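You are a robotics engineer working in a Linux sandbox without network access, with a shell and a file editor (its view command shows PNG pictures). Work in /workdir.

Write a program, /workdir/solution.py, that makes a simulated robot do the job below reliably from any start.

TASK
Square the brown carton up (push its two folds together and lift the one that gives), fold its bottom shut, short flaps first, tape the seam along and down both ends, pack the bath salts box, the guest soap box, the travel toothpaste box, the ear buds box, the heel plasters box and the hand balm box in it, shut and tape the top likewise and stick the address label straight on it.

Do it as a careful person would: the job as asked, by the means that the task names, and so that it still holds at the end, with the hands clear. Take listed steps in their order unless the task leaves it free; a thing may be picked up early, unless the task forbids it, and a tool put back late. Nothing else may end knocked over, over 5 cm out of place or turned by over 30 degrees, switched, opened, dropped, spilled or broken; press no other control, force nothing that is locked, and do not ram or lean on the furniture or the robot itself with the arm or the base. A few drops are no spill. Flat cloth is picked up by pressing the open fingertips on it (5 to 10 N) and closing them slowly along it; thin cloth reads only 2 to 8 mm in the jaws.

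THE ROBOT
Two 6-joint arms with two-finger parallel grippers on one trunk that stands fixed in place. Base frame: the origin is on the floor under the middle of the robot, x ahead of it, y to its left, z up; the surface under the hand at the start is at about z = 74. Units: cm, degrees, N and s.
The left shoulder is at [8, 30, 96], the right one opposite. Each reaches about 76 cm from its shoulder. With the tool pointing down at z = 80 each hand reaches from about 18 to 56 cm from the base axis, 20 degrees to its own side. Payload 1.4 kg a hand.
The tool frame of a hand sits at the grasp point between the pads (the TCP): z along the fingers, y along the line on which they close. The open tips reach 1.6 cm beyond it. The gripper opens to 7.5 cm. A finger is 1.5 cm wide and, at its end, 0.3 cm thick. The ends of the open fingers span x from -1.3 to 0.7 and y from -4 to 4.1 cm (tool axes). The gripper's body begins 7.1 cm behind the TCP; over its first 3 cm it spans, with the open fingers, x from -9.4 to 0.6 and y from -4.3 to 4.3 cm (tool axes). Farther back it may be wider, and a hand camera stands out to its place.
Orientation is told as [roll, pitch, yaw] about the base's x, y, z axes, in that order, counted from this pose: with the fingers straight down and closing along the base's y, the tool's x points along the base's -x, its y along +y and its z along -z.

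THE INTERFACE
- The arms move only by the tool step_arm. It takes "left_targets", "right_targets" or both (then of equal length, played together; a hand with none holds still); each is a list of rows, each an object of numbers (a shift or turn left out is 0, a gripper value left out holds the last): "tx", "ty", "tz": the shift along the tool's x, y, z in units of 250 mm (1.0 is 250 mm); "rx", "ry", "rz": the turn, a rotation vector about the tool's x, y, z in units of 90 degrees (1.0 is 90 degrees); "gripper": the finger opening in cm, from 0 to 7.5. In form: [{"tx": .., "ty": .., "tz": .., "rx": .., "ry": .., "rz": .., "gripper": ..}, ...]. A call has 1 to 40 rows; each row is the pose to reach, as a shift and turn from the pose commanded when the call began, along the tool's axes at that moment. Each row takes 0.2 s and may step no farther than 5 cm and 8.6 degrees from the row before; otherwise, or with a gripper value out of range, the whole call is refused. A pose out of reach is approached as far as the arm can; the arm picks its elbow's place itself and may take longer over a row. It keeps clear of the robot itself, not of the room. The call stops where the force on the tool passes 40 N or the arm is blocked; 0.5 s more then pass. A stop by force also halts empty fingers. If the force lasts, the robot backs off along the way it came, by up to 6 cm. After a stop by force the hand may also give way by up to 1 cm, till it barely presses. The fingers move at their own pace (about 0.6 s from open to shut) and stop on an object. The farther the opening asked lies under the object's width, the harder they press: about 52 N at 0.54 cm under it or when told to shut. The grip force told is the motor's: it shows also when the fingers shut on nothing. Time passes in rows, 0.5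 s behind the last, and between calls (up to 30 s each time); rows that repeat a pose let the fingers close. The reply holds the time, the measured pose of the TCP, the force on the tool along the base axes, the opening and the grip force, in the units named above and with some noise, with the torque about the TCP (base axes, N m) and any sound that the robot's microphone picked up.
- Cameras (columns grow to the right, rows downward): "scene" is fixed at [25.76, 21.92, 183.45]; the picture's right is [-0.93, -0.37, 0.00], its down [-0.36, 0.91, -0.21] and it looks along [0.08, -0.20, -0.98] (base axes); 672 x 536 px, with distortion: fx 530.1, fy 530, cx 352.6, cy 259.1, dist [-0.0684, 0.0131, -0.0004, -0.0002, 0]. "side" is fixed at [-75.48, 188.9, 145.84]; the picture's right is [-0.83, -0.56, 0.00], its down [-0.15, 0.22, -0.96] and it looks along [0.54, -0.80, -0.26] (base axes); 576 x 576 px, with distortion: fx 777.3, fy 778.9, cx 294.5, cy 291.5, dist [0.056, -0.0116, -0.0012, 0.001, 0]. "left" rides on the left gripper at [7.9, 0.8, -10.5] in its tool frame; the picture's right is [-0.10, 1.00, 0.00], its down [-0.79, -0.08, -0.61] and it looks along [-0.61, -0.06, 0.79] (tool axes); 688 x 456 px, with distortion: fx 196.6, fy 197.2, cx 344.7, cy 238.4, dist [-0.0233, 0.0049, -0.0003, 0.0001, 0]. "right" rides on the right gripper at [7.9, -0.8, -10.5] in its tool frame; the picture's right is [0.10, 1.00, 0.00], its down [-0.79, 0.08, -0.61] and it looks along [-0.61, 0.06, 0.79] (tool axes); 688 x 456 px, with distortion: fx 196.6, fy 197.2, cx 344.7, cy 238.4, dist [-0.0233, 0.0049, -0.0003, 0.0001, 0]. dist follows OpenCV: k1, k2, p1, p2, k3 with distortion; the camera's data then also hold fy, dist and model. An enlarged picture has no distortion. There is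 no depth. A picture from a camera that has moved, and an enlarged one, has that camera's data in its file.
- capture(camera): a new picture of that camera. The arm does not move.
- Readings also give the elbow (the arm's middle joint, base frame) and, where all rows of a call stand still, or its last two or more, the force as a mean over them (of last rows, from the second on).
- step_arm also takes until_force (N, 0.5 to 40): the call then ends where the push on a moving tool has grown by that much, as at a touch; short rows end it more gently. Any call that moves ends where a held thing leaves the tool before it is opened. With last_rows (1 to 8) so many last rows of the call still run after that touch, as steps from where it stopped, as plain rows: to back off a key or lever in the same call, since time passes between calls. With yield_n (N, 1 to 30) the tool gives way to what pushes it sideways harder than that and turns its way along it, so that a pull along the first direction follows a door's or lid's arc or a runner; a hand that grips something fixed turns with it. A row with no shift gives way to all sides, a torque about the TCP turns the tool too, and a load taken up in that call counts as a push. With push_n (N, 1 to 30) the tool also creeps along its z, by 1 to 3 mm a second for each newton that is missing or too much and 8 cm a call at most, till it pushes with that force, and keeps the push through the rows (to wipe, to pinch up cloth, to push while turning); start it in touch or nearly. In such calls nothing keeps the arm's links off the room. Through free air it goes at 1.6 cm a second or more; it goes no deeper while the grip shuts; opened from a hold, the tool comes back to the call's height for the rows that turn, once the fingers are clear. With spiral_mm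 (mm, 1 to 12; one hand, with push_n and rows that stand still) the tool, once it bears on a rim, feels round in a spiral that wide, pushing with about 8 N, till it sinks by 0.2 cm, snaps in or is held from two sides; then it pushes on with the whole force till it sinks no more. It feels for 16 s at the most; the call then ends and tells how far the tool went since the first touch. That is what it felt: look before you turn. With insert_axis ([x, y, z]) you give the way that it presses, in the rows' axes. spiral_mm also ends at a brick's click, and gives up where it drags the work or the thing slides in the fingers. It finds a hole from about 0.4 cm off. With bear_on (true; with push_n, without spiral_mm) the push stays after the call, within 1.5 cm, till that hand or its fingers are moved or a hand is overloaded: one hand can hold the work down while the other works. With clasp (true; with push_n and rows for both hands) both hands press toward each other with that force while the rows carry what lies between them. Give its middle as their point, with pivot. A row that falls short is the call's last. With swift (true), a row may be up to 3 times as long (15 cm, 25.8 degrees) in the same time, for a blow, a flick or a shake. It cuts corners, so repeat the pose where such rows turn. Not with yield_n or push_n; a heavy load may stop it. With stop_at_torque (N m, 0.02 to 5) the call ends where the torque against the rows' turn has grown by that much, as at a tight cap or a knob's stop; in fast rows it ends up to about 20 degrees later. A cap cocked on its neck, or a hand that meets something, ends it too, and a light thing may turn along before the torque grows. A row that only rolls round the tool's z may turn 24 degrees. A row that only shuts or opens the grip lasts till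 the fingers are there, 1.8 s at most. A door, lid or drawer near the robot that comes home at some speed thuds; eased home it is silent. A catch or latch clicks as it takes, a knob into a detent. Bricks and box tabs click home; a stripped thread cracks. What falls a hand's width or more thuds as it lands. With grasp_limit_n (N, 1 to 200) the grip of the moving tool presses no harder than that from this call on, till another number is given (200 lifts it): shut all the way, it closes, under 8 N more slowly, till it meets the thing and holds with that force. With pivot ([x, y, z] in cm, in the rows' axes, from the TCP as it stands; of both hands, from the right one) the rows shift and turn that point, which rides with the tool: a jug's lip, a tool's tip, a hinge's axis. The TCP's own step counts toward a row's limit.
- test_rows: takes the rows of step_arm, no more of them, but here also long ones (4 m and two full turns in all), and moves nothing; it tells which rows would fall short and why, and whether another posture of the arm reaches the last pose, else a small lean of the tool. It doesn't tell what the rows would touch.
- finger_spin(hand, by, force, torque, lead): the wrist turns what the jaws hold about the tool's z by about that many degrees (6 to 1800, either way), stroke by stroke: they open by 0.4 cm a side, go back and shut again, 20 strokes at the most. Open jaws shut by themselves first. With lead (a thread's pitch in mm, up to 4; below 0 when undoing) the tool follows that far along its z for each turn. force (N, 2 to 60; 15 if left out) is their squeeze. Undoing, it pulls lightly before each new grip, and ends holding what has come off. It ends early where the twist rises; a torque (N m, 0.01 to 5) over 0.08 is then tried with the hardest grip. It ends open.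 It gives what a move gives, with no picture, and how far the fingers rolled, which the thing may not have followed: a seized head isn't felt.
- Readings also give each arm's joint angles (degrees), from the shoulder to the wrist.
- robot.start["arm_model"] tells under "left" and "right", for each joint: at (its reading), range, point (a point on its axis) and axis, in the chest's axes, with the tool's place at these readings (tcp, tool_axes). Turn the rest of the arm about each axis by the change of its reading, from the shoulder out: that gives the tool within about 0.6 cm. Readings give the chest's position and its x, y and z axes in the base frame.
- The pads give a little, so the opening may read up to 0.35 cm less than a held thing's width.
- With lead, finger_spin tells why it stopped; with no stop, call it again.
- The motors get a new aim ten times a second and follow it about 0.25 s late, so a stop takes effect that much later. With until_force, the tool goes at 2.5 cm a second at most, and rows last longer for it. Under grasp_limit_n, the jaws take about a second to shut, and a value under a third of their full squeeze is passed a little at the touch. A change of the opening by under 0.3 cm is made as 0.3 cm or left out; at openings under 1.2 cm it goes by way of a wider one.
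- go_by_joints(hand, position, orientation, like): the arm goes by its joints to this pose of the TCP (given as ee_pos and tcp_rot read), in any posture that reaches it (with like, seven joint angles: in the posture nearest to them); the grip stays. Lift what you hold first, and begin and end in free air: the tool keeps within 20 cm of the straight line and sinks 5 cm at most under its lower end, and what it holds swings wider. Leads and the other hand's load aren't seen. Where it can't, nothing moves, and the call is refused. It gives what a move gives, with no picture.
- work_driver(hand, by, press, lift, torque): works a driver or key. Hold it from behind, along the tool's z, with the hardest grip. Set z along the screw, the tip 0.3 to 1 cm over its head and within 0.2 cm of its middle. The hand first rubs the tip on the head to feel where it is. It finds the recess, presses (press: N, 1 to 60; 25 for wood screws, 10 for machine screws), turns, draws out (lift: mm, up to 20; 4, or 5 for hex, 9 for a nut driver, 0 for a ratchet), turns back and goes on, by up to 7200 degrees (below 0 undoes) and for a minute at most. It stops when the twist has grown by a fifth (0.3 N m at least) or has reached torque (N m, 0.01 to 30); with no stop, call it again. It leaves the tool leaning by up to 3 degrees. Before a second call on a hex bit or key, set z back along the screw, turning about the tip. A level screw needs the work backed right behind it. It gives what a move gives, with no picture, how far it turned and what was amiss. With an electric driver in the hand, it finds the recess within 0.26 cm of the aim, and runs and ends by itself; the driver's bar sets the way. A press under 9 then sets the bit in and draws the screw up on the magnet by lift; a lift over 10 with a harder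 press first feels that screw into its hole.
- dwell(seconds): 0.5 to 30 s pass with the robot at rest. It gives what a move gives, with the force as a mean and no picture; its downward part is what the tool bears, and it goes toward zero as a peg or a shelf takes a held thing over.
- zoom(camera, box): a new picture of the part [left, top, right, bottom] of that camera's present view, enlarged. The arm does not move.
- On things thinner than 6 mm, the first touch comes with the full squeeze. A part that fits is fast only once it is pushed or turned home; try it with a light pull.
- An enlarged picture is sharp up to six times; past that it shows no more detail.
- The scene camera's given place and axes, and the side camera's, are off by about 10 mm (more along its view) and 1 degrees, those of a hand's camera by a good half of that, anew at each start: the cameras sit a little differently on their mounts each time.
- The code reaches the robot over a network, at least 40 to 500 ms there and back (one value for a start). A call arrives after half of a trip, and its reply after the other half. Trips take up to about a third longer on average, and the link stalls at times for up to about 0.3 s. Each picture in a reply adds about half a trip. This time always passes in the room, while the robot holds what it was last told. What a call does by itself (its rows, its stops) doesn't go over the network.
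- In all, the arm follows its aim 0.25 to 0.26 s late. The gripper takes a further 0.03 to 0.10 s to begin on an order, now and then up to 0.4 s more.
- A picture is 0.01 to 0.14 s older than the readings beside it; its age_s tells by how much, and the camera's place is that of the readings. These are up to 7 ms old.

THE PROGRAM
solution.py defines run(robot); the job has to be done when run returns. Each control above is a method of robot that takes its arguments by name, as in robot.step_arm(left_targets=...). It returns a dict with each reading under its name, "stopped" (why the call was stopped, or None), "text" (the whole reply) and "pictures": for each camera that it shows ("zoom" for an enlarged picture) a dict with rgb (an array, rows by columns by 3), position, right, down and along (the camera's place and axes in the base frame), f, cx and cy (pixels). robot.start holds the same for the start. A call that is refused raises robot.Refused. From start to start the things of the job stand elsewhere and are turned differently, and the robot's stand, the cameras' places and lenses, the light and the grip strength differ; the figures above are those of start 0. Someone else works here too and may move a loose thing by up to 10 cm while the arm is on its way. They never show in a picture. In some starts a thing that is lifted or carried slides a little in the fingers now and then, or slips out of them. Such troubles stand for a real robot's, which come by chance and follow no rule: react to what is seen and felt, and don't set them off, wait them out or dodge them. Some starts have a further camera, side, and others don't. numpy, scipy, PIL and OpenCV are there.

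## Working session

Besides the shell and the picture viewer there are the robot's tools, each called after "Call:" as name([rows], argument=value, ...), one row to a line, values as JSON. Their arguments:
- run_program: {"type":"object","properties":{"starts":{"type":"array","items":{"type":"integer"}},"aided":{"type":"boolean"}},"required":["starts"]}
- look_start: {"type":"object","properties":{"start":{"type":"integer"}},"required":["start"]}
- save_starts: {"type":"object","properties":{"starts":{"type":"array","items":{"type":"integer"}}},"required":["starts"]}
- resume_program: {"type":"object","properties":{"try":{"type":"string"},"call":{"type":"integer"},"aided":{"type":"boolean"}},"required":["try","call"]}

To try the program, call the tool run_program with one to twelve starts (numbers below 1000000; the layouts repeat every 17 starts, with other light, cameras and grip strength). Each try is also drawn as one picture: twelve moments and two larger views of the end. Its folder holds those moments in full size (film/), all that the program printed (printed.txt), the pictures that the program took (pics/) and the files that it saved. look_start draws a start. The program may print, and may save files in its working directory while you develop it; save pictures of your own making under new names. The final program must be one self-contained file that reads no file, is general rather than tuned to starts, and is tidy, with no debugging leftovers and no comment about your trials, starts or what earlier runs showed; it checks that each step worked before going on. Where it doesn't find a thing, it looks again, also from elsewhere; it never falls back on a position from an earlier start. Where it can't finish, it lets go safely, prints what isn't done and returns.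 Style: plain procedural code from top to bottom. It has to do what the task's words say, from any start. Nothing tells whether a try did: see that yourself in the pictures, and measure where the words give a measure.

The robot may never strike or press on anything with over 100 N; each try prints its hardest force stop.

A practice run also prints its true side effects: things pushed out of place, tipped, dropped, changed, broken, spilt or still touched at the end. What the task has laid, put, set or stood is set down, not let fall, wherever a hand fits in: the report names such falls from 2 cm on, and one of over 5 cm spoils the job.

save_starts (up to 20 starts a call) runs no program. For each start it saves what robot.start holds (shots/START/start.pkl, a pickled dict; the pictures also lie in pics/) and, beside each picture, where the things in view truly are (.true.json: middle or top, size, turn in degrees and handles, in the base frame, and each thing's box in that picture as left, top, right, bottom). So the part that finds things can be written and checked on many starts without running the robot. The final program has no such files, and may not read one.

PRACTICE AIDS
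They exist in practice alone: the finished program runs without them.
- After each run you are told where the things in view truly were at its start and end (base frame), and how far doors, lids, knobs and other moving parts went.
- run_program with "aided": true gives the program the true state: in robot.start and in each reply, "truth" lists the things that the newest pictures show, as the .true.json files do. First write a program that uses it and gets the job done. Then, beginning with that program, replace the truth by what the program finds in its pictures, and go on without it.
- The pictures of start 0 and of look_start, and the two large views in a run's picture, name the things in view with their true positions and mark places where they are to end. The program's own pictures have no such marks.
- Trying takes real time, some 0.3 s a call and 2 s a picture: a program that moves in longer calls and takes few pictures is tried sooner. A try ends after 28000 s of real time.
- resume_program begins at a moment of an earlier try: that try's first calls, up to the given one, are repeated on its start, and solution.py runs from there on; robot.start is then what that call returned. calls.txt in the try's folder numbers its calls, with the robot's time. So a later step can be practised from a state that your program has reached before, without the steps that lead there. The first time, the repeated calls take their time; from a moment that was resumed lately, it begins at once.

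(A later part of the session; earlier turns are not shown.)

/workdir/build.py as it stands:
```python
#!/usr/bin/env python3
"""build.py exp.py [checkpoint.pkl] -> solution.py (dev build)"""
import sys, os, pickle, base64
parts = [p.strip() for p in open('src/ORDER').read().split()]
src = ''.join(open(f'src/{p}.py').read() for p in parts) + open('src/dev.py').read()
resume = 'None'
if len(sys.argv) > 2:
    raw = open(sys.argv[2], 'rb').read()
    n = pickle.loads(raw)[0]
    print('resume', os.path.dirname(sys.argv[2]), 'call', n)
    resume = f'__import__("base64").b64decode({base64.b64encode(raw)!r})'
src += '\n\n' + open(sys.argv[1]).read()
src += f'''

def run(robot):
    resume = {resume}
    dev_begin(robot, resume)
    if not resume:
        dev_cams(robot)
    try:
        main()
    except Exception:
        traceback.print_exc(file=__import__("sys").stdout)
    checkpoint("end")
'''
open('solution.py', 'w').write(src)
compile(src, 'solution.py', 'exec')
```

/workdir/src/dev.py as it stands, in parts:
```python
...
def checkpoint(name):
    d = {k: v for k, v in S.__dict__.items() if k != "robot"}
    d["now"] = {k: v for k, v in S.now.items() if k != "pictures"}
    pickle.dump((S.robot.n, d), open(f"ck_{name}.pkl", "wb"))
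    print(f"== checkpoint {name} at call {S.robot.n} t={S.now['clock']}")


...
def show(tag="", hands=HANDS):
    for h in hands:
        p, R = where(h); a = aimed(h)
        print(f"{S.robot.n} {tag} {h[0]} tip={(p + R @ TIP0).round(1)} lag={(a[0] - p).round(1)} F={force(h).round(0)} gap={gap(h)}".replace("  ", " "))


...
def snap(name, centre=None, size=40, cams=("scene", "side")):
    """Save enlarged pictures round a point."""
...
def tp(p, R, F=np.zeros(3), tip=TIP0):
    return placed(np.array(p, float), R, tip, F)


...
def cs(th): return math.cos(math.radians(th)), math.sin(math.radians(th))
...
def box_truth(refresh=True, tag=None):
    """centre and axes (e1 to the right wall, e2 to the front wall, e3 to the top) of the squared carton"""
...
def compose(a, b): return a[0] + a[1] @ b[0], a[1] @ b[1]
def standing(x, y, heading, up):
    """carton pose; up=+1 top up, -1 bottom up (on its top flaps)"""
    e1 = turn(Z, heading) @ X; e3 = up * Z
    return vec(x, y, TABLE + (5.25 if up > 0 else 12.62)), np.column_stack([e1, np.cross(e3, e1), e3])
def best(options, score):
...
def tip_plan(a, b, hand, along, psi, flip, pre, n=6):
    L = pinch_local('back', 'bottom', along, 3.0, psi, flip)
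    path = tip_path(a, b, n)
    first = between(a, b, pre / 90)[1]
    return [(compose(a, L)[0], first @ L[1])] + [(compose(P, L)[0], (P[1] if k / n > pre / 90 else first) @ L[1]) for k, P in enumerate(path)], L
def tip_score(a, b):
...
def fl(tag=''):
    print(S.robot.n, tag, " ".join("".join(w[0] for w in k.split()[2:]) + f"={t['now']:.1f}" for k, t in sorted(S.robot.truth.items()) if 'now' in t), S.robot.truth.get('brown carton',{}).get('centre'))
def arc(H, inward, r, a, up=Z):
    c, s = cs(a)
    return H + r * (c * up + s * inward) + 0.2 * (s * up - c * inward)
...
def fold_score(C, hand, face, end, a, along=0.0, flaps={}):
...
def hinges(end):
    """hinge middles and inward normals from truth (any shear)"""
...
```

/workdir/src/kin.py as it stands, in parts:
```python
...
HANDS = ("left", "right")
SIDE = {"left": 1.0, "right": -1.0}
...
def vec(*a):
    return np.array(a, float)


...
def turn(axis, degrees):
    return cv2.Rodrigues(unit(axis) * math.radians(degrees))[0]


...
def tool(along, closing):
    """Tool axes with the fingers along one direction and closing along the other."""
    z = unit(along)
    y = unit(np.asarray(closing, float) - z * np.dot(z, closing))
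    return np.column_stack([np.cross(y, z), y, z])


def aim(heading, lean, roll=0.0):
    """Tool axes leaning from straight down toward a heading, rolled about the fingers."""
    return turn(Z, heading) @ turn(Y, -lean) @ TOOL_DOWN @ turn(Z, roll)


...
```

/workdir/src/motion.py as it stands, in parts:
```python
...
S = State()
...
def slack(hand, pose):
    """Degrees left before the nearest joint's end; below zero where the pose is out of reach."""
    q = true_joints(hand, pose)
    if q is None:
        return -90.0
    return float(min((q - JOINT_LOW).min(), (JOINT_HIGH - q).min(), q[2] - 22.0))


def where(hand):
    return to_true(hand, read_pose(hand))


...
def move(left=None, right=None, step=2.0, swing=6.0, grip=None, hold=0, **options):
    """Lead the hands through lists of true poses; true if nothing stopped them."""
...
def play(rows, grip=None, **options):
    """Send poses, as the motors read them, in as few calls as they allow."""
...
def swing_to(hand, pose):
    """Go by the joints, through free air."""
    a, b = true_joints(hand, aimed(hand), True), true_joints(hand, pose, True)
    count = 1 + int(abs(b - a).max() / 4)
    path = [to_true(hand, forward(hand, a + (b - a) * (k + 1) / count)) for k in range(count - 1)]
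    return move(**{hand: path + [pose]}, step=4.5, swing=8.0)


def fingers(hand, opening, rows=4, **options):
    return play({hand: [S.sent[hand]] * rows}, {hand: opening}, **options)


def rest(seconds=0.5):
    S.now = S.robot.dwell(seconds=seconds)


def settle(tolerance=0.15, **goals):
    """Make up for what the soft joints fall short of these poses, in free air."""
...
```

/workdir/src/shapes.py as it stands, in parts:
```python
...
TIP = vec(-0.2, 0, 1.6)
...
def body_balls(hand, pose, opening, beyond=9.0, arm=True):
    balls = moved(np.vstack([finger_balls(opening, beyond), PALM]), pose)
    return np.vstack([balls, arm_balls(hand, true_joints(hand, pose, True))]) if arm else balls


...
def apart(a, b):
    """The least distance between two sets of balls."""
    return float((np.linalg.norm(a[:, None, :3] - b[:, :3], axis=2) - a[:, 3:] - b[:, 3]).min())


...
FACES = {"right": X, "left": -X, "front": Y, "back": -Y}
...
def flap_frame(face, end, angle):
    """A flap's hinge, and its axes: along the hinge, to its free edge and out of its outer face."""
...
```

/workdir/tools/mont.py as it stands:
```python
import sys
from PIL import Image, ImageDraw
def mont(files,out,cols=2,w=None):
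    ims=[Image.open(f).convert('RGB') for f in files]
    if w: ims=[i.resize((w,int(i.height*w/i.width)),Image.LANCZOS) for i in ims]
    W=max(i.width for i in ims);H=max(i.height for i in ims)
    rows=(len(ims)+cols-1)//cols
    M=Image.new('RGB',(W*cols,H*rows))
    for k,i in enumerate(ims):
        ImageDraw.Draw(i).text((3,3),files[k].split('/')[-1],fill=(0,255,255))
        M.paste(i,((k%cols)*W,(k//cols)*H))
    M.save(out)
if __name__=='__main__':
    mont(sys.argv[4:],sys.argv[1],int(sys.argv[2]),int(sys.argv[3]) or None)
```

Call:
resume_program(try="runs/028_start5", call=63, aided=true)

```text
start 5: the program ran to its end; ended at 141 s after 28 calls; force stops 0; side effects: none; picture: runs/030_start5/film.png
truly, at the start (base frame, cm): brown carton middle [50.3, 3.5, 74.2], turned -90.0 degrees; bath salts box middle [52.3, 31.6, 76.0], turned -140.0 degrees; brown carton inside top [45.8, 3.5, 81.8], turned -90.0 degrees; guest soap box middle [43.6, 20.6, 75.5], turned 149.0 degrees; travel toothpaste box middle [70.2, 3.2, 75.4], turned -93.0 degrees; ear buds box middle [60.4, -30.4, 75.9], turned 28.0 degrees; heel plasters box middle [54.5, 46.1, 75.2], turned -149.0 degrees; hand balm box middle [46.7, -31.2, 76.0], turned -75.0 degrees; address label middle [69.8, 25.5, 81.5], turned -74.0 degrees; brown carton back bottom flap middle [41.3, -11.5, 75.1], turned to 0.0 degrees (shut 90.0, open 0.0); brown carton right bottom flap middle [41.7, -15.0, 74.4], turned to -0.0 degrees (shut 90.0, open 0.0); brown carton back wall middle [50.2, -11.5, 75.1], turned to 178.0 degrees (shut 90.0, open 0.0); brown carton front bottom flap middle [41.4, 3.5, 74.2], turned to 0.0 degrees (shut 90.0, open 0.0); brown carton left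 bottom flap middle [41.8, 7.0, 74.8], turned to 0.0 degrees (shut 90.0, open 0.0); brown carton left wall middle [50.3, 7.0, 74.8], turned to 2.0 degrees (shut 90.0, open 0.0); brown carton back top flap middle [59.1, -11.5, 75.1], turned to 0.0 degrees (shut 90.0, open 0.0)
truly, at the end (base frame, cm): brown carton middle [46.8, -14.5, 86.6], turned -33.0 degrees; bath salts box middle [52.3, 31.6, 76.0], turned -140.0 degrees; brown carton inside top [51.0, -8.1, 91.1], turned -33.0 degrees; guest soap box middle [43.6, 21.0, 75.5], turned 151.0 degrees; travel toothpaste box middle [70.2, 3.2, 75.4], turned -93.0 degrees; ear buds box middle [60.4, -30.4, 75.9], turned 28.0 degrees; heel plasters box middle [54.5, 46.1, 75.2], turned -149.0 degrees; hand balm box middle [46.7, -31.2, 76.0], turned -75.0 degrees; address label middle [69.8, 25.5, 81.5], turned -74.0 degrees; brown carton left bottom flap middle [44.1, -4.5, 95.1], turned to 1.4 degrees (shut 90.0, open 0.0); brown carton left wall middle [44.1, -4.4, 86.6], turned to 63.1 degrees (shut 90.0, open 0.0); brown carton right bottom flap middle [62.6, -16.7, 95.1], turned to 1.4 degrees (shut 90.0, open 0.0); brown carton front bottom flap middle [46.7, -14.6, 95.5], turned to -0.8 degrees (shut 90.0, open 0.0); brown carton right wall middle [62.7, -16.8, 86.6], turned to 63.1 degrees (shut 90.0, open 0.0); brown carton left top flap middle [44.1, -4.5, 78.2], turned to 0.8 degrees (shut 90.0, open 0.0); brown carton back bottom flap middle [60.1, -6.5, 95.5], turned to -3.6 degrees (shut 90.0, open 0.0)
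truly, parts that move: brown carton back bottom flap turns from 90 (shut) to 0 (open) degrees: 0 at the start, -3.6 to 1.4 on the way, -3.6 at the end; brown carton right bottom flap turns from 90 (shut) to 0 (open) degrees: -0 at the start, -0 to 1.5 on the way, 1.4 at the end; brown carton back wall turns from 90 (shut) to 0 (open) degrees: 178 at the start, 100.5 to 178 on the way, 100.5 at the end; brown carton front bottom flap turns from 90 (shut) to 0 (open) degrees: 0 at the start, -1.1 to 0.4 on the way, -0.8 at the end; brown carton left bottom flap turns from 90 (shut) to 0 (open) degrees: 0 at the start, 0 to 6.9 on the way, 1.4 at the end; brown carton left wall turns from 90 (shut) to 0 (open) degrees: 2 at the start, 2 to 79.5 on the way, 63.1 at the end; brown carton back top flap turns from 90 (shut) to 0 (open) degrees: 0 at the start, 0 to 0.5 on the way, 0.5 at the end; brown carton right wall turns from 90 (shut) to 0 (open) degrees: 79.5 at the start, 60.5 to 79.5 on the way, 63.1 at the end
67 start bbf=-3.6 bw=100.5 fbf=0.1 lbf=0.1 lw=79.5 rbf=-0.0 rw=79.5 [42.8, -9.6, 86.6]
{'front': (array([42.8 , -9.6 , 91.65]), array([ 0.72,  0.69, -0.  ])), 'back': (array([55.59, -1.13, 91.65]), array([-0.72, -0.69,  0.  ])), 'left': (array([41.44,  2.67, 91.3 ]), array([ 0.55, -0.83,  0.  ])), 'right': (array([ 56.96, -13.4 ,  91.3 ]), array([-0.55,  0.83, -0.  ]))}
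[49, 55, 49, 37, 29]
[-90, -90, 22, 28, 27]
74 ready bbf=-3.6 fbf=0.1 lbf=0.1 lw=79.5 rbf=-0.0 rtf=0.0 rw=79.5 [42.8, -9.6, 86.6]
== checkpoint ready at call 74 t=94.6
75 push 20 bbf=-3.6 bw=100.5 fbf=0.1 lbf=0.4 lw=79.5 rbf=-0.0 rw=79.5 [43.5, -12.3, 86.6]
75 l tip=[42.4 1.4 97. ] lag=[ 0.1 -0.2 -0.1] F=[-4. 3. -2.] gap=0.0
75 r tip=[ 57.2 -25.4 98.1] lag=[-0.9 13.3 -1.3] F=[ 3. -1. 1.] gap=0.0
76 back bbf=-3.6 fbf=0.1 lbf=0.4 ltf=0.8 lw=79.5 rbf=-0.0 rw=79.5 [43.6, -12.4, 86.6]
77 push 45 bbf=-3.6 bw=100.5 fbf=0.1 lbf=1.0 lw=79.5 rbf=-0.0 rw=79.5 [45.0, -14.2, 86.6]
77 l tip=[43.7 -0.5 95.9] lag=[ 0. -0.2 -0.3] F=[-3. 3. -2.] gap=0.0
77 r tip=[ 56.9 -23.6 95.9] lag=[-1.8 13.2 -0.4] F=[15. -1. 4.] gap=0.0
78 back bbf=-3.6 fbf=0.1 lbf=1.3 ltf=0.8 lw=79.5 rbf=-0.0 rw=79.5 [45.0, -14.2, 86.6]
79 push 90 bbf=-3.6 fbf=0.4 lbf=5.5 ltf=0.8 lw=68.2 rbf=1.5 rw=68.2 [46.3, -14.9, 86.6]
79 l tip=[44.8 -2. 92.6] lag=[-0.1 -0.3 -1. ] F=[-6. 6. -1.] gap=0.0
79 r tip=[ 56.8 -22.9 93.8] lag=[-2.8 14. -2.3] F=[-8. -4. -1.] gap=0.0
82 back bbf=-3.6 fbf=0.4 lbf=1.4 ltf=0.8 lw=67.7 rbf=1.5 rw=67.7 [46.2, -14.8, 86.6]
83 push 115 bbf=-3.6 fbf=-0.6 lbf=6.8 ltf=0.8 lw=64.7 rbf=1.5 rw=64.7 [47.3, -15.1, 86.6]
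83 l tip=[45. -2.1 91.8] lag=[-0.5 0.2 -2.6] F=[-7. 8. 4.] gap=0.0
83 r tip=[ 56.7 -23.3 92.4] lag=[-2.5 14. -3.4] F=[-8. -4. 5.] gap=0.0
84 back bbf=-3.6 fbf=-0.5 lbf=1.4 ltf=0.8 lw=64.2 rbf=1.4 rw=64.2 [46.8, -14.6, 86.6]
85 push 140 bbf=-3.6 fbf=-1.1 lbf=6.9 ltf=0.8 lw=60.5 rbf=1.5 rw=60.5 [47.5, -15.1, 86.6]
85 l tip=[45.1 -2. 91. ] lag=[-1.4 1.2 -3.9] F=[-2. 2. 11.] gap=0.0
85 r tip=[ 56.6 -23.5 92.1] lag=[-1.7 13. -5.1] F=[-11. -2.  9.] gap=0.0
88 back bbf=-3.6 fbf=-0.8 lbf=1.4 ltf=0.8 lw=63.1 rbf=1.4 rw=63.1 [46.8, -14.5, 86.6]
89 10 s bbf=-3.6 fbf=-0.8 lbf=1.4 ltf=0.8 lw=63.1 rbf=1.4 rw=63.1 [46.8, -14.5, 86.6]
== checkpoint end at call 91 t=140.3
```

```bash
cd /workdir && cat >> src/dev.py <<'EOF'
def improve(start, steps, score, rounds=5):
    """Pattern search on a score that is the least of what a generator yields."""
    top = best([start], score); steps = np.array(steps, float)
    for _ in range(rounds):
        while True:
            near = [tuple(np.array(top[1]) + s * d) for d in np.diag(steps) for s in (1, -1)]
            new = best([top[1]] + near, score)
            if new[0] <= top[0] + 0.01: break
            top = new
        steps /= 2
    return top
def need(hand, poses, least=2):
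    s = [round(slack(hand, P)) for P in poses]
    if min(s) < least: raise Exception(f'{hand} out of reach {s}')
def fold_plan(C, hand, face, end, angles, along, flaps={}):
    scores = [fold_score(C, hand, face, end, a, along, flaps) for a in angles]
    inward = -C[1] @ FACES[face]; hd = math.degrees(math.atan2(inward[1], inward[0]))
    def mix(o, a):
        t = np.clip(a / angles[-1], 0, 1); return [(1 - t) * o[i] + t * o[i + 3] for i in range(3)]
    def score(*o):
        for a, sc in zip(angles, scores):
            yield from sc(*mix(o, a))
            yield 10 * (aim(*mix(o, a))[:, 2] @ -(C[1] @ flap_frame(face, end, a)[1][:, 2]))
    init = best([(hd + d0, l0, r, hd + d1, l1, r) for d0 in (-50, -25, 0, 25, 50) for d1 in (-60, -30, 0, 30, 60) for l0 in (35, 55) for l1 in (15, 30) for r in (-40, 0, 40)], score)
    s, o = improve(init[1], [16, 10, 20] * 2, score, 3)
    print(hand, face, round(s, 1), np.round(o))
    return lambda a: aim(*mix(o, a))
def tip_over(b):
    a=box_truth(tag='before')
    sc,opt=best(itertools.product(['left'],(-5,-2,0,2,5),range(-50,51,10),(0,1),(15,)),tip_score(a,b)); print(sc,opt)
    path,L=tip_plan(a,b,*opt,n=9)
    p,R=path[0]; back=a[1]@L[1]@Z
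    swing_to('left',(p-12*back+6*Z,R)); fingers('left',7.5)
    move([(p-7*back,R),(p,R)]); box_truth(tag='at')
    move([(p+1.5*Z,R)],grip={'left':0},hold=5); box_truth(tag='pinched')
    move(path[2:],step=1.5,swing=4); box_truth(tag='up')
    P=compose(b,L)
    move([(P[0]-1.5*Z,P[1])],step=0.5,hold=2); box_truth(tag='down'); show()
    fingers('left',3); p,R=where('left'); move([(p+7*Z,R)]); fingers('left',0); box_truth(tag='free')
EOF
cat > exp/e22.py <<'EOF'
def main():
    p,R=where('right'); move(right=[(p+vec(-5,-8,6),R)]); swing_to('right',(vec(15,-58,100),aim(-70,30)))
    tip_over(standing(45,-5,-65,-1)); checkpoint('stands')
    C=box_truth(); O,H=hinges('bottom'); fl('start')
    off=4
    Rs={h:fold_plan(C,h,h,'bottom',(0,45,90,130),-off*0+0) for h in HANDS}
    def P(h,a,r=5.8): return tp(arc(*H[h],r,a),Rs[h](a),tip=TIP)
    for h in HANDS: need(h,[P(h,a) for a in (-25,0,45,90,135)])
    for h in HANDS: p,R=P(h,-30)[:2]; swing_to(h,(p+6*Z,R))
    def both(seq,**k): move(*[[P(h,a) for a in seq] for h in HANDS],**k)
    both([-25]); settle(left=P('left',-25),right=P('right',-25)); fl('ready'); checkpoint('ready')
    for top in (20,45,90,115,140):
        both(list(range(-10,top,15))+[top],step=1.5,hold=2); fl(f'push {top}'); show()
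        if top in (90,140): snap(f'a{top}',O+3*Z,50)
        both(range(top,-15,-15),step=1.5,hold=1); fl('back')
    rest(10); fl('10 s')
    snap('b',O+3*Z,50)
EOF
python3 build.py exp/e22.py runs/023_start5/ck_end.pkl
```

```text
resume runs/023_start5 call 27
```

Call:
resume_program(try="runs/023_start5", call=27, aided=true)

```text
start 5: the program ran to its end; ended at 130 s after 50 calls; force stops 0; side effects: none; picture: runs/031_start5/film.png
truly, at the start (base frame, cm): brown carton middle [50.3, 3.5, 74.2], turned -90.0 degrees; bath salts box middle [52.3, 31.6, 76.0], turned -140.0 degrees; brown carton inside top [45.8, 3.5, 81.8], turned -90.0 degrees; guest soap box middle [43.6, 20.6, 75.5], turned 149.0 degrees; travel toothpaste box middle [70.2, 3.2, 75.4], turned -93.0 degrees; ear buds box middle [60.4, -30.4, 75.9], turned 28.0 degrees; heel plasters box middle [54.5, 46.1, 75.2], turned -149.0 degrees; hand balm box middle [46.7, -31.2, 76.0], turned -75.0 degrees; address label middle [69.8, 25.5, 81.5], turned -74.0 degrees; brown carton back bottom flap middle [41.3, -11.5, 75.1], turned to 0.0 degrees (shut 90.0, open 0.0); brown carton right bottom flap middle [41.7, -15.0, 74.4], turned to -0.0 degrees (shut 90.0, open 0.0); brown carton back wall middle [50.2, -11.5, 75.1], turned to 178.0 degrees (shut 90.0, open 0.0); brown carton front bottom flap middle [41.4, 3.5, 74.2], turned to 0.0 degrees (shut 90.0, open 0.0); brown carton left bottom flap middle [41.8, 7.0, 74.8], turned to 0.0 degrees (shut 90.0, open 0.0); brown carton left wall middle [50.3, 7.0, 74.8], turned to 2.0 degrees (shut 90.0, open 0.0); brown carton back top flap middle [59.1, -11.5, 75.1], turned to 0.0 degrees (shut 90.0, open 0.0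)
truly, at the end (base frame, cm): brown carton middle [35.4, -24.9, 86.6], turned 15.0 degrees; bath salts box middle [52.3, 31.6, 76.0], turned -140.0 degrees; brown carton inside top [33.4, -17.5, 91.1], turned 15.0 degrees; guest soap box middle [43.6, 21.0, 75.5], turned 151.0 degrees; travel toothpaste box middle [70.2, 3.2, 75.4], turned -93.0 degrees; ear buds box middle [60.4, -30.4, 75.9], turned 28.0 degrees; heel plasters box middle [54.5, 46.1, 75.2], turned -149.0 degrees; hand balm box middle [46.7, -31.2, 76.0], turned -75.0 degrees; address label middle [69.8, 25.5, 81.5], turned -74.0 degrees; brown carton right bottom flap middle [47.0, -14.4, 95.1], turned to 1.5 degrees (shut 90.0, open 0.0); brown carton right wall middle [47.1, -14.4, 86.6], turned to 67.5 degrees (shut 90.0, open 0.0); brown carton back bottom flap middle [37.2, -9.8, 95.5], turned to 1.5 degrees (shut 90.0, open 0.0); brown carton front bottom flap middle [35.4, -24.9, 95.5], turned to 0.0 degrees (shut 90.0, open 0.0); brown carton back wall middle [37.1, -9.7, 86.6], turned to 112.5 degrees (shut 90.0, open 0.0); brown carton right top flap middle [47.1, -14.4, 78.2], turned to -0.0 degrees (shut 90.0, open 0.0); brown carton back top flap middle [37.1, -9.6, 77.8], turned to -1.0 degrees (shut 90.0, open 0.0)
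truly, parts that move: brown carton back bottom flap turns from 90 (shut) to 0 (open) degrees: 0 at the start, -9 to 2.5 on the way, 1.5 at the end; brown carton right bottom flap turns from 90 (shut) to 0 (open) degrees: -0 at the start, -0 to 2.9 on the way, 1.5 at the end; brown carton back wall turns from 90 (shut) to 0 (open) degrees: 178 at the start, 92.6 to 178 on the way, 112.5 at the end; brown carton front bottom flap turns from 90 (shut) to 0 (open) degrees: 0 at the start, 0 to 0 on the way, 0 at the end; brown carton left bottom flap turns from 90 (shut) to 0 (open) degrees: 0 at the start, 0 to 2.9 on the way, 1.2 at the end; brown carton left wall turns from 90 (shut) to 0 (open) degrees: 2 at the start, 2 to 87.4 on the way, 63.4 at the end; brown carton back top flap turns from 90 (shut) to 0 (open) degrees: 0 at the start, -1.9 to 0.1 on the way, -1 at the end; brown carton right wall turns from 90 (shut) to 0 (open) degrees: 87.4 at the start, 42.9 to 87.4 on the way, 67.5 at the end
 -1.  ] err=1.5 bbf=-2 btf=0 bw=103 fbf=0 lbf=0 lw=77 rbf=-0
46 B down O=[47.2 -7.6 86.7] e1=[ 0.3  -0.95  0.01] e3=[ 0.   -0.01 -1.  ] err=2.2 bbf=2 bw=110 fbf=0 lbf=0 lw=70 rbf=-0 rw=70
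46 l tip=[53.3 -3.3 95.1] lag=[-0.7 0.4 -1.3] F=[ 6. -4. 5.] gap=0.26
46 r tip=[ 15.4 -59.2 98.7] lag=[-0.1 0.2 0.1] F=[ 2. -2. 1.] gap=0.0
51 B free O=[47.2 -7.6 86.6] e1=[ 0.3  -0.95  0.01] e3=[-0.   -0.01 -1.  ] err=2.3 bbf=1 bw=110 fbf=0 lbf=0 lw=70 rbf=-0 rw=70
== checkpoint stands at call 51 t=72.5
55 start bbf=1.3 bw=110.2 fbf=0.0 lbf=0.0 lw=69.8 rbf=-0.0 rw=69.8 [39.6, -8.5, 86.6]
left left 2.4 [-97.  55.   0. -72.  18.   0.]
right right 1.8 [ 66.  45.  10.  92.  15. -10.]
60 ready bbf=1.3 bw=110.2 fbf=0.0 lbf=0.0 lw=69.8 rbf=-0.0 rw=69.8 [39.6, -8.5, 86.6]
== checkpoint ready at call 60 t=84.0
61 push 20 bbf=1.1 bw=116.0 fbf=0.0 lbf=2.9 lw=64.0 rbf=2.9 rw=64.0 [37.1, -12.3, 86.6]
61 l tip=[42.3 0.9 96.9] lag=[ 0.5 -0.5 0. ] F=[-5. 3. -2.] gap=0.0
61 r tip=[ 52. -16.9 97.3] lag=[-0.2 0.6 -0.5] F=[-6. -1. -3.] gap=0.0
62 back bbf=1.1 bw=116.0 fbf=0.0 lbf=1.4 lw=64.0 rbf=1.5 rw=64.0 [37.1, -12.3, 86.6]
63 push 45 bbf=-0.3 bw=137.1 fbf=0.0 lbf=1.4 lw=42.9 rbf=2.9 rw=42.9 [36.5, -10.3, 86.6]
63 l tip=[42.3 -1.4 96.4] lag=[ 0.6 -0.5 -0.8] F=[-5. 4. -0.] gap=0.0
63 r tip=[ 52.6 -15.  96.9] lag=[-0.9 0.8 -1.3] F=[-5. -2. -1.] gap=0.0
64 back bbf=-0.4 bw=116.6 fbf=0.0 lbf=1.4 lw=63.4 rbf=1.5 rw=63.4 [37.5, -12.1, 86.6]
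65 push 90 bbf=0.5 btf=0.1 bw=136.9 fbf=0.0 rbf=1.9 rtf=-0.0 rw=43.1 [35.2, -17.2, 86.6]
65 l tip=[43. -3.4 92.3] lag=[ 0.1 -0.2 -0.7] F=[-6. 5. -1.] gap=0.0
65 r tip=[ 52.1 -12.6 92.8] lag=[-0.7 0.3 -1.2] F=[-5. -3. 0.] gap=0.0
68 back bbf=0.6 bw=116.4 fbf=0.0 lbf=1.2 rbf=1.5 rtf=-0.0 rw=63.6 [36.3, -18.0, 86.6]
69 push 115 bbf=1.1 btf=-0.5 bw=121.9 fbf=0.0 rbf=2.4 rtf=-0.0 rw=58.1 [35.9, -22.0, 86.6]
69 l tip=[43.3 -3.4 91.3] lag=[-0.2 0.1 -2.2] F=[-7. 6. 3.] gap=0.0
69 r tip=[ 53.1 -12.9 91.4] lag=[-1.5 0.1 -2.3] F=[-4. -3. 3.] gap=0.0
70 back bbf=1.2 btf=-0.3 bw=114.4 fbf=0.0 rbf=1.5 rtf=-0.0 rw=65.6 [35.4, -22.0, 86.6]
71 push 140 bbf=1.3 btf=-1.9 bw=114.6 fbf=0.0 rbf=2.7 rtf=-0.0 rw=65.4 [35.6, -24.8, 86.6]
71 l tip=[43.5 -2.8 90.2] lag=[-0.4 1. -3.1] F=[-3. 4. 8.] gap=0.0
71 r tip=[ 52.4 -13.7 89.4] lag=[-0.8 -0.5 -2.4] F=[-3. -0. 4.] gap=0.0
74 back bbf=1.5 btf=-1.0 bw=112.5 fbf=0.0 rbf=1.5 rtf=-0.0 rw=67.5 [35.4, -24.9, 86.6]
75 10 s bbf=1.5 btf=-1.0 bw=112.5 fbf=0.0 rbf=1.5 rtf=-0.0 rw=67.5 [35.4, -24.9, 86.6]
== checkpoint end at call 77 t=130.1
```

```bash
cd /workdir && cat > exp/e23.py <<'EOF'
def main():
    O,H=hinges('bottom'); fl('start')
    def frame_(h,Hh,psi,lean):
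        n=Hh[h][1]; f=np.cross(n,Z); f*=np.sign(f[0])
        z=cs(psi)[0]*(-cs(lean)[0]*Z+cs(lean)[1]*n)+cs(psi)[1]*f
        y=cs(lean)[0]*n+cs(lean)[1]*Z
        return tool(z,-y*SIDE[h])
    psi={'left':30,'right':35}
    def G(h,Hh,up=0): return Hh[h][0]+(6.3+up)*Z,frame_(h,Hh,psi[h],0)
    O2=vec(44,-3,O[2]); e=turn(Z,-80)@X
    H2={h:(O2-SIDE[h]*11.17*e+4.7*Z,SIDE[h]*e) for h in HANDS}
    def P(h,a,g=3):
        t=np.clip(a/130,0,1)
        R=frame_(h,H2,psi[h]*(1-t)+12*t,22*np.clip(a/60,0,1))
        return tp(arc(*H2[h],5.2,a)+t*2*X,R,tip=vec(-0.2,SIDE[h]*g/2,1.6))
    for h in HANDS: need(h,[G(h,H,4),G(h,H),G(h,H2)]+[P(h,a) for a in (0,45,90,135)])
    print([apart(*[body_balls(h,P(h,a),3) for h in HANDS]) for a in (45,90,135)])
    for h in HANDS: swing_to(h,G(h,H,4.5))
    play({h:[S.sent[h]]*3 for h in HANDS},{h:5 for h in HANDS})
    move(*[[G(h,H)] for h in HANDS],step=1); play({h:[S.sent[h]]*5 for h in HANDS},{h:0 for h in HANDS}); fl('pinched')
    move(*[[G(h,H2,0.3)] for h in HANDS],step=1); fl('squared'); show(); checkpoint('squared')
    play({h:[S.sent[h]]*4 for h in HANDS},{h:3 for h in HANDS}); fl('open'); snap('a0',O2+3*Z,50)
    def both(seq,**k): move(*[[P(h,a) for a in seq] for h in HANDS],**k)
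    for top in (15,30,45,65,90,115,140):
        both(list(range(0,top,15))+[top],step=1.5,hold=2); fl(f'push {top}'); show()
        if top in (90,140): snap(f'a{top}',O2+3*Z,50)
        both(range(top,-10,-15),step=1.5,hold=1); fl('back')
    rest(10); fl('10 s')
    snap('b',O2+3*Z,50)
EOF
python3 build.py exp/e23.py runs/031_start5/ck_stands.pkl
```

```text
resume runs/031_start5 call 51
```

Call:
resume_program(try="runs/031_start5", call=51, aided=true)

```text
start 5: the program ran to its end; ended at 142 s after 32 calls; force stops 0; side effects: none; picture: runs/032_start5/film.png
truly, at the start (base frame, cm): brown carton middle [50.3, 3.5, 74.2], turned -90.0 degrees; bath salts box middle [52.3, 31.6, 76.0], turned -140.0 degrees; brown carton inside top [45.8, 3.5, 81.8], turned -90.0 degrees; guest soap box middle [43.6, 20.6, 75.5], turned 149.0 degrees; travel toothpaste box middle [70.2, 3.2, 75.4], turned -93.0 degrees; ear buds box middle [60.4, -30.4, 75.9], turned 28.0 degrees; heel plasters box middle [54.5, 46.1, 75.2], turned -149.0 degrees; hand balm box middle [46.7, -31.2, 76.0], turned -75.0 degrees; address label middle [69.8, 25.5, 81.5], turned -74.0 degrees; brown carton back bottom flap middle [41.3, -11.5, 75.1], turned to 0.0 degrees (shut 90.0, open 0.0); brown carton right bottom flap middle [41.7, -15.0, 74.4], turned to -0.0 degrees (shut 90.0, open 0.0); brown carton back wall middle [50.2, -11.5, 75.1], turned to 178.0 degrees (shut 90.0, open 0.0); brown carton front bottom flap middle [41.4, 3.5, 74.2], turned to 0.0 degrees (shut 90.0, open 0.0); brown carton left bottom flap middle [41.8, 7.0, 74.8], turned to 0.0 degrees (shut 90.0, open 0.0); brown carton left wall middle [50.3, 7.0, 74.8], turned to 2.0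 degrees (shut 90.0, open 0.0); brown carton back top flap middle [59.1, -11.5, 75.1], turned to 0.0 degrees (shut 90.0, open 0.0)
truly, at the end (base frame, cm): brown carton middle [38.4, -3.3, 86.6], turned -73.0 degrees; bath salts box middle [52.3, 31.6, 76.0], turned -140.0 degrees; brown carton inside top [45.8, -1.1, 91.1], turned -73.0 degrees; guest soap box middle [43.6, 21.0, 75.5], turned 151.0 degrees; travel toothpaste box middle [70.2, 3.2, 75.4], turned -93.0 degrees; ear buds box middle [60.4, -30.4, 75.9], turned 28.0 degrees; heel plasters box middle [54.5, 46.1, 75.2], turned -149.0 degrees; hand balm box middle [46.7, -31.2, 76.0], turned -75.0 degrees; address label middle [69.8, 25.5, 81.5], turned -74.0 degrees; brown carton left bottom flap middle [43.5, 6.2, 93.5], turned to 54.9 degrees (shut 90.0, open 0.0); brown carton right bottom flap middle [48.3, -8.8, 92.7], turned to 68.3 degrees (shut 90.0, open 0.0); brown carton front bottom flap middle [38.3, -3.3, 95.5], turned to -1.5 degrees (shut 90.0, open 0.0); brown carton left wall middle [42.7, 9.2, 86.6], turned to 86.8 degrees (shut 90.0, open 0.0); brown carton right wall middle [49.1, -12.3, 86.6], turned to 86.8 degrees (shut 90.0, open 0.0); brown carton back bottom flap middle [53.5, 0.3, 95.5], turned to -1.5 degrees (shut 90.0, open 0.0); brown carton back wall middle [53.4, 0.3, 86.6], turned to 93.2 degrees (shut 90.0, open 0.0)
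truly, parts that move: brown carton back bottom flap turns from 90 (shut) to 0 (open) degrees: 0 at the start, -9 to 2.5 on the way, -1.5 at the end; brown carton right bottom flap turns from 90 (shut) to 0 (open) degrees: -0 at the start, -0.5 to 126 on the way, 68.3 at the end; brown carton back wall turns from 90 (shut) to 0 (open) degrees: 178 at the start, 92.4 to 178 on the way, 93.2 at the end; brown carton front bottom flap turns from 90 (shut) to 0 (open) degrees: 0 at the start, -7.6 to 0 on the way, -1.5 at the end; brown carton left bottom flap turns from 90 (shut) to 0 (open) degrees: 0 at the start, 0 to 113.3 on the way, 54.9 at the end; brown carton left wall turns from 90 (shut) to 0 (open) degrees: 2 at the start, 2 to 87.6 on the way, 86.8 at the end; brown carton back top flap turns from 90 (shut) to 0 (open) degrees: 0 at the start, 0 to 0 on the way, 0 at the end; brown carton right wall turns from 90 (shut) to 0 (open) degrees: 87.4 at the start, 67.8 to 87.6 on the way, 86.8 at the end
5 -13.9 96.5] lag=[-0.4 0.1 0.2] F=[7. 3. 3.] gap=0.27
== checkpoint squared at call 59 t=89.9
60 open bbf=1.3 bw=92.7 fbf=0.0 lbf=0.2 lw=87.3 rbf=-0.3 rw=87.3 [36.5, -4.3, 86.6]
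63 push 15 bbf=1.3 bw=93.2 fbf=0.0 lbf=3.6 lw=86.8 rbf=2.8 rw=86.8 [36.1, -3.9, 86.8]
63 l tip=[42.4 6.5 96.2] lag=[ 0.5 -1.  0.3] F=[-1. 1. 0.] gap=2.98
63 r tip=[ 45.5 -12.2 96.4] lag=[0.3 0.8 0.2] F=[-6. -3. -3.] gap=2.98
64 back bbf=1.3 bw=94.0 fbf=0.0 lbf=1.5 lw=86.0 rbf=1.4 rw=86.0 [36.1, -3.8, 86.6]
65 push 30 bbf=1.3 bw=94.9 fbf=0.0 lbf=7.6 lw=85.1 rbf=6.6 rw=85.1 [36.4, -3.8, 86.6]
65 l tip=[42.8 6. 96.2] lag=[ 0.5 -1.7 0. ] F=[ 2. -0. 4.] gap=2.98
65 r tip=[ 46. -12.  96.2] lag=[-0.1 1.7 -0. ] F=[-4. -5. -2.] gap=2.99
66 back bbf=1.3 bw=95.4 fbf=0.0 lbf=1.5 lw=84.6 rbf=1.4 rw=84.6 [36.3, -3.8, 86.6]
67 push 45 bbf=1.2 bw=97.0 fbf=0.0 lbf=14.0 lw=83.0 rbf=11.7 rw=83.0 [36.9, -3.5, 86.6]
67 l tip=[43.3 5.7 95.6] lag=[ 0.4 -2.4 -0.1] F=[3. 0. 6.] gap=2.99
67 r tip=[ 46.4 -11.4 96.3] lag=[-0.5 2.2 -0.7] F=[-5. -5. 1.] gap=2.99
68 back bbf=1.2 bw=98.7 fbf=0.0 lbf=1.5 lw=81.3 rbf=1.4 rw=81.3 [36.3, -3.4, 86.6]
69 push 65 bbf=-1.3 bw=100.0 fbf=-2.3 lbf=26.3 lw=80.0 rbf=21.6 rw=80.0 [37.8, -3.2, 86.6]
69 l tip=[44.2 5.1 95.4] lag=[ 0.1 -2.9 -1.1] F=[-2. 5. 8.] gap=2.99
69 r tip=[ 47.2 -10.4 96.2] lag=[-1.1 2.2 -1.9] F=[-6. -6. 4.] gap=2.99
70 back bbf=-1.5 bw=102.2 fbf=-1.5 lbf=10.3 lw=77.8 rbf=7.8 rw=77.8 [36.5, -3.3, 86.6]
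71 push 90 bbf=-6.0 bw=100.9 fbf=-7.6 lbf=44.4 lw=79.1 rbf=39.4 rw=79.1 [39.4, -3.2, 86.6]
71 l tip=[45.8 3.9 94.9] lag=[-1. -2.2 -2.8] F=[-6. 7. 8.] gap=3.03
71 r tip=[48.3 -9.1 95.5] lag=[-1.8 1.5 -3.3] F=[-7. -7. 8.] gap=3.01
74 back bbf=-1.5 bw=99.0 fbf=-1.5 lbf=20.5 lw=81.0 rbf=17.6 rw=81.0 [37.3, -3.9, 86.6]
75 push 115 bbf=-1.4 bw=92.6 fbf=-1.4 lbf=92.0 lw=87.4 rbf=102.0 rw=87.4 [39.7, -4.6, 86.6]
75 l tip=[46.  1.8 91.9] lag=[-0.9 0.1 -2. ] F=[1. 1. 5.] gap=2.96
75 r tip=[47.1 -7.9 91.5] lag=[-0.3 0. -1.6] F=[-5. -2. 3.] gap=2.96
76 back bbf=-1.4 bw=92.7 fbf=-1.4 lbf=31.2 lw=87.3 rbf=30.2 rw=87.3 [38.6, -4.7, 86.6]
77 push 140 bbf=-1.5 bw=92.4 fbf=-1.5 lbf=113.3 lw=87.6 rbf=126.0 rw=87.6 [39.4, -4.3, 86.6]
77 l tip=[45.2 2.2 90.1] lag=[-0.2 1. -2. ] F=[-1. -2. 5.] gap=2.94
77 r tip=[46.8 -8.4 89.6] lag=[ 0.4 -0.7 -1.6] F=[-7. -0. 2.] gap=2.96
80 back bbf=-1.5 bw=93.2 fbf=-1.5 lbf=54.9 lw=86.8 rbf=68.3 rw=86.8 [38.4, -3.3, 86.6]
81 10 s bbf=-1.5 bw=93.2 fbf=-1.5 lbf=54.9 lw=86.8 rbf=68.3 rw=86.8 [38.4, -3.3, 86.6]
== checkpoint end at call 83 t=142.0
```

```bash
cd /workdir && python3 tools/mont.py tmp/a.png 1 1000 runs/032_start5/s_a140.png runs/032_start5/s_b.png
```

```text
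(no output)
```

View /workdir/tmp/a.png

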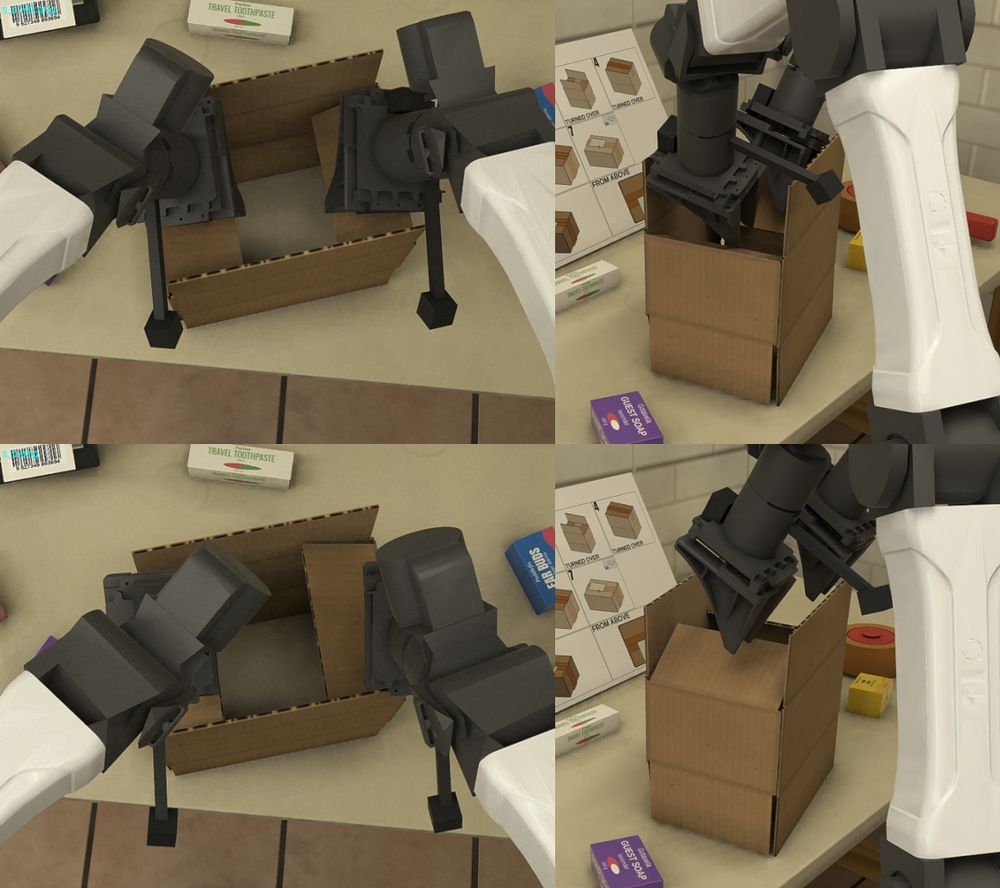

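```bash
cd /workdir && cat > exp/e24.py <<'EOF'
def main():
    play({h:[S.sent[h]]*3 for h in HANDS},{h:0 for h in HANDS})
    C=box_truth(); O,H=hinges('bottom'); fl('start')
    Rs={h:fold_plan(C,h,h,'bottom',(60,100,140),0) for h in HANDS}
    def P(h,a,r=5.0): return tp(arc(*H[h],r,a),Rs[h](a),tip=TIP,F=5*(cs(a)[0]*H[h][1]-cs(a)[1]*Z)*min(1,max(0,a-50)/50))
    for h in HANDS: need(h,[P(h,a) for a in (45,90,135,160)])
    def both(seq,**k): move(*[[P(h,a) for a in seq] for h in HANDS],**k)
    both([40])
    for top,hold in ((130,2),(145,2),(160,2),(160,35)):
        both(list(range(50,top,15))+[top],step=1.5,hold=hold); fl(f'push {top}'); show()
        both(range(top,35,-15),step=1.5,hold=1); fl('back')
    rest(10); fl('10 s')
    snap('b',O+3*Z,50)
EOF
python3 build.py exp/e24.py runs/032_start5/ck_end.pkl
```

```text
resume runs/032_start5 call 83
```

Call:
resume_program(try="runs/032_start5", call=83, aided=true)

```text
start 5: the program ran to its end; ended at 197 s after 18 calls; force stops 0; side effects: none; picture: runs/033_start5/film.png
truly, at the start (base frame, cm): brown carton middle [50.3, 3.5, 74.2], turned -90.0 degrees; bath salts box middle [52.3, 31.6, 76.0], turned -140.0 degrees; brown carton inside top [45.8, 3.5, 81.8], turned -90.0 degrees; guest soap box middle [43.6, 20.6, 75.5], turned 149.0 degrees; travel toothpaste box middle [70.2, 3.2, 75.4], turned -93.0 degrees; ear buds box middle [60.4, -30.4, 75.9], turned 28.0 degrees; heel plasters box middle [54.5, 46.1, 75.2], turned -149.0 degrees; hand balm box middle [46.7, -31.2, 76.0], turned -75.0 degrees; address label middle [69.8, 25.5, 81.5], turned -74.0 degrees; brown carton back bottom flap middle [41.3, -11.5, 75.1], turned to 0.0 degrees (shut 90.0, open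 0.0); brown carton right bottom flap middle [41.7, -15.0, 74.4], turned to -0.0 degrees (shut 90.0, open 0.0); brown carton back wall middle [50.2, -11.5, 75.1], turned to 178.0 degrees (shut 90.0, open 0.0); brown carton front bottom flap middle [41.4, 3.5, 74.2], turned to 0.0 degrees (shut 90.0, open 0.0); brown carton left bottom flap middle [41.8, 7.0, 74.8], turned to 0.0 degrees (shut 90.0, open 0.0); brown carton left wall middle [50.3, 7.0, 74.8], turned to 2.0 degrees (shut 90.0, open 0.0); brown carton back top flap middle [59.1, -11.5, 75.1], turned to 0.0 degrees (shut 90.0, open 0.0)
truly, at the end (base frame, cm): brown carton middle [37.9, -2.6, 86.6], turned -77.0 degrees; bath salts box middle [52.3, 31.6, 76.0], turned -140.0 degrees; brown carton inside top [45.4, -0.9, 91.1], turned -77.0 degrees; guest soap box middle [43.6, 21.0, 75.5], turned 151.0 degrees; travel toothpaste box middle [70.2, 3.2, 75.4], turned -93.0 degrees; ear buds box middle [60.4, -30.4, 75.9], turned 28.0 degrees; heel plasters box middle [54.5, 46.1, 75.2], turned -149.0 degrees; hand balm box middle [46.7, -31.2, 76.0], turned -75.0 degrees; address label middle [69.8, 25.5, 81.5], turned -74.0 degrees; brown carton right bottom flap middle [47.3, -8.6, 90.0], turned to 109.5 degrees (shut 90.0, open 0.0); brown carton left bottom flap middle [43.6, 6.1, 90.1], turned to 109.0 degrees (shut 90.0, open 0.0); brown carton right wall middle [48.0, -12.1, 86.6], turned to 87.3 degrees (shut 90.0, open 0.0); brown carton left wall middle [42.9, 9.7, 86.6], turned to 87.3 degrees (shut 90.0, open 0.0); brown carton back bottom flap middle [53.1, 0.2, 95.5], turned to -1.4 degrees (shut 90.0, open 0.0); brown carton front bottom flap middle [37.8, -2.7, 95.5], turned to -1.4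 degrees (shut 90.0, open 0.0); brown carton back wall middle [53.0, 0.2, 86.6], turned to 92.7 degrees (shut 90.0, open 0.0)
truly, parts that move: brown carton back bottom flap turns from 90 (shut) to 0 (open) degrees: 0 at the start, -6 to 1.3 on the way, -1.4 at the end; brown carton right bottom flap turns from 90 (shut) to 0 (open) degrees: -0 at the start, -0.5 to 169.3 on the way, 109.5 at the end; brown carton back wall turns from 90 (shut) to 0 (open) degrees: 178 at the start, 92.4 to 178 on the way, 92.7 at the end; brown carton front bottom flap turns from 90 (shut) to 0 (open) degrees: 0 at the start, -7.6 to 0 on the way, -1.4 at the end; brown carton left bottom flap turns from 90 (shut) to 0 (open) degrees: 0 at the start, 0 to 165.5 on the way, 109 at the end; brown carton left wall turns from 90 (shut) to 0 (open) degrees: 2 at the start, 2 to 87.6 on the way, 87.3 at the end; brown carton back top flap turns from 90 (shut) to 0 (open) degrees: 0 at the start, 0 to 0 on the way, 0 at the end; brown carton right wall turns from 90 (shut) to 0 (open) degrees: 69.8 at the start, 69.8 to 87.6 on the way, 87.3 at the end
88 start bbf=-1.5 bw=93.2 fbf=-1.5 lbf=54.9 lw=86.8 rbf=68.3 rw=86.8 [38.4, -3.3, 86.6]
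left left 1.6 [-124.   55.    0.  -74.   15.    0.]
right right 1.8 [ 56.  35.   0.  90.  10. -20.]
90 push 130 bw=92.6 fbf=-1.5 lbf=134.8 lw=87.4 rbf=137.3 rtf=-1.0 rw=87.4 [38.4, -3.5, 86.6]
90 l tip=[43.6 5.5 88.6] lag=[-0. -0.2 -0.3] F=[ 1. -2. 4.] gap=0.0
90 r tip=[48.3 -8.6 88.5] lag=[-0.1 0.4 -0.2] F=[-2. 0. 4.] gap=0.0
91 back bbf=-1.5 bw=92.6 fbf=-1.5 lbf=72.5 lw=87.4 rbf=76.2 rw=87.4 [38.5, -3.5, 86.6]
92 push 145 bw=92.6 lbf=158.2 ltf=1.3 lw=87.4 rbf=151.6 rtf=-1.0 rw=87.4 [38.5, -3.5, 86.6]
92 l tip=[43.2 6.6 87.2] lag=[ 0.1 -0.4 0.1] F=[ 2. -4. 2.] gap=0.0
92 r tip=[48.3 -9.4 87.4] lag=[ 0.1 0.3 -0.1] F=[-1. 4. 2.] gap=0.0
93 back bbf=-1.5 bw=92.6 fbf=-1.5 lbf=84.8 lw=87.4 rbf=84.5 rw=87.4 [38.5, -3.5, 86.6]
94 push 160 bw=92.7 lbf=165.5 ltf=1.3 lw=87.3 rbf=169.3 rtf=-1.0 rw=87.3 [38.4, -3.3, 86.7]
94 l tip=[42.8 7.2 86.5] lag=[0.2 0.1 0.2] F=[ 4. -8. 4.] gap=0.0
94 r tip=[ 48.6 -10.6 86.6] lag=[0.1 0.3 0. ] F=[2. 6. 2.] gap=0.0
95 back bbf=-1.5 bw=92.6 fbf=-1.5 lbf=103.4 lw=87.4 rbf=104.0 rw=87.4 [38.1, -3.0, 86.6]
97 push 160 bw=93.6 lbf=165.0 ltf=1.3 lw=86.4 rbf=168.6 rtf=-1.0 rw=86.4 [38.0, -2.7, 86.6]
97 l tip=[42.7 7.4 86.4] lag=[ 0.4 -0.1 0.2] F=[ 6. -7. 2.] gap=0.0
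97 r tip=[ 48.6 -10.3 87. ] lag=[ 0.1 0.1 -0.3] F=[3. 7. 4.] gap=0.0
98 back bbf=-1.4 bw=92.7 fbf=-1.4 lbf=109.0 lw=87.3 rbf=109.5 rw=87.3 [37.9, -2.6, 86.6]
99 10 s bbf=-1.4 bw=92.7 fbf=-1.4 lbf=109.0 lw=87.3 rbf=109.5 rw=87.3 [37.9, -2.6, 86.6]
== checkpoint end at call 101 t=196.8
```

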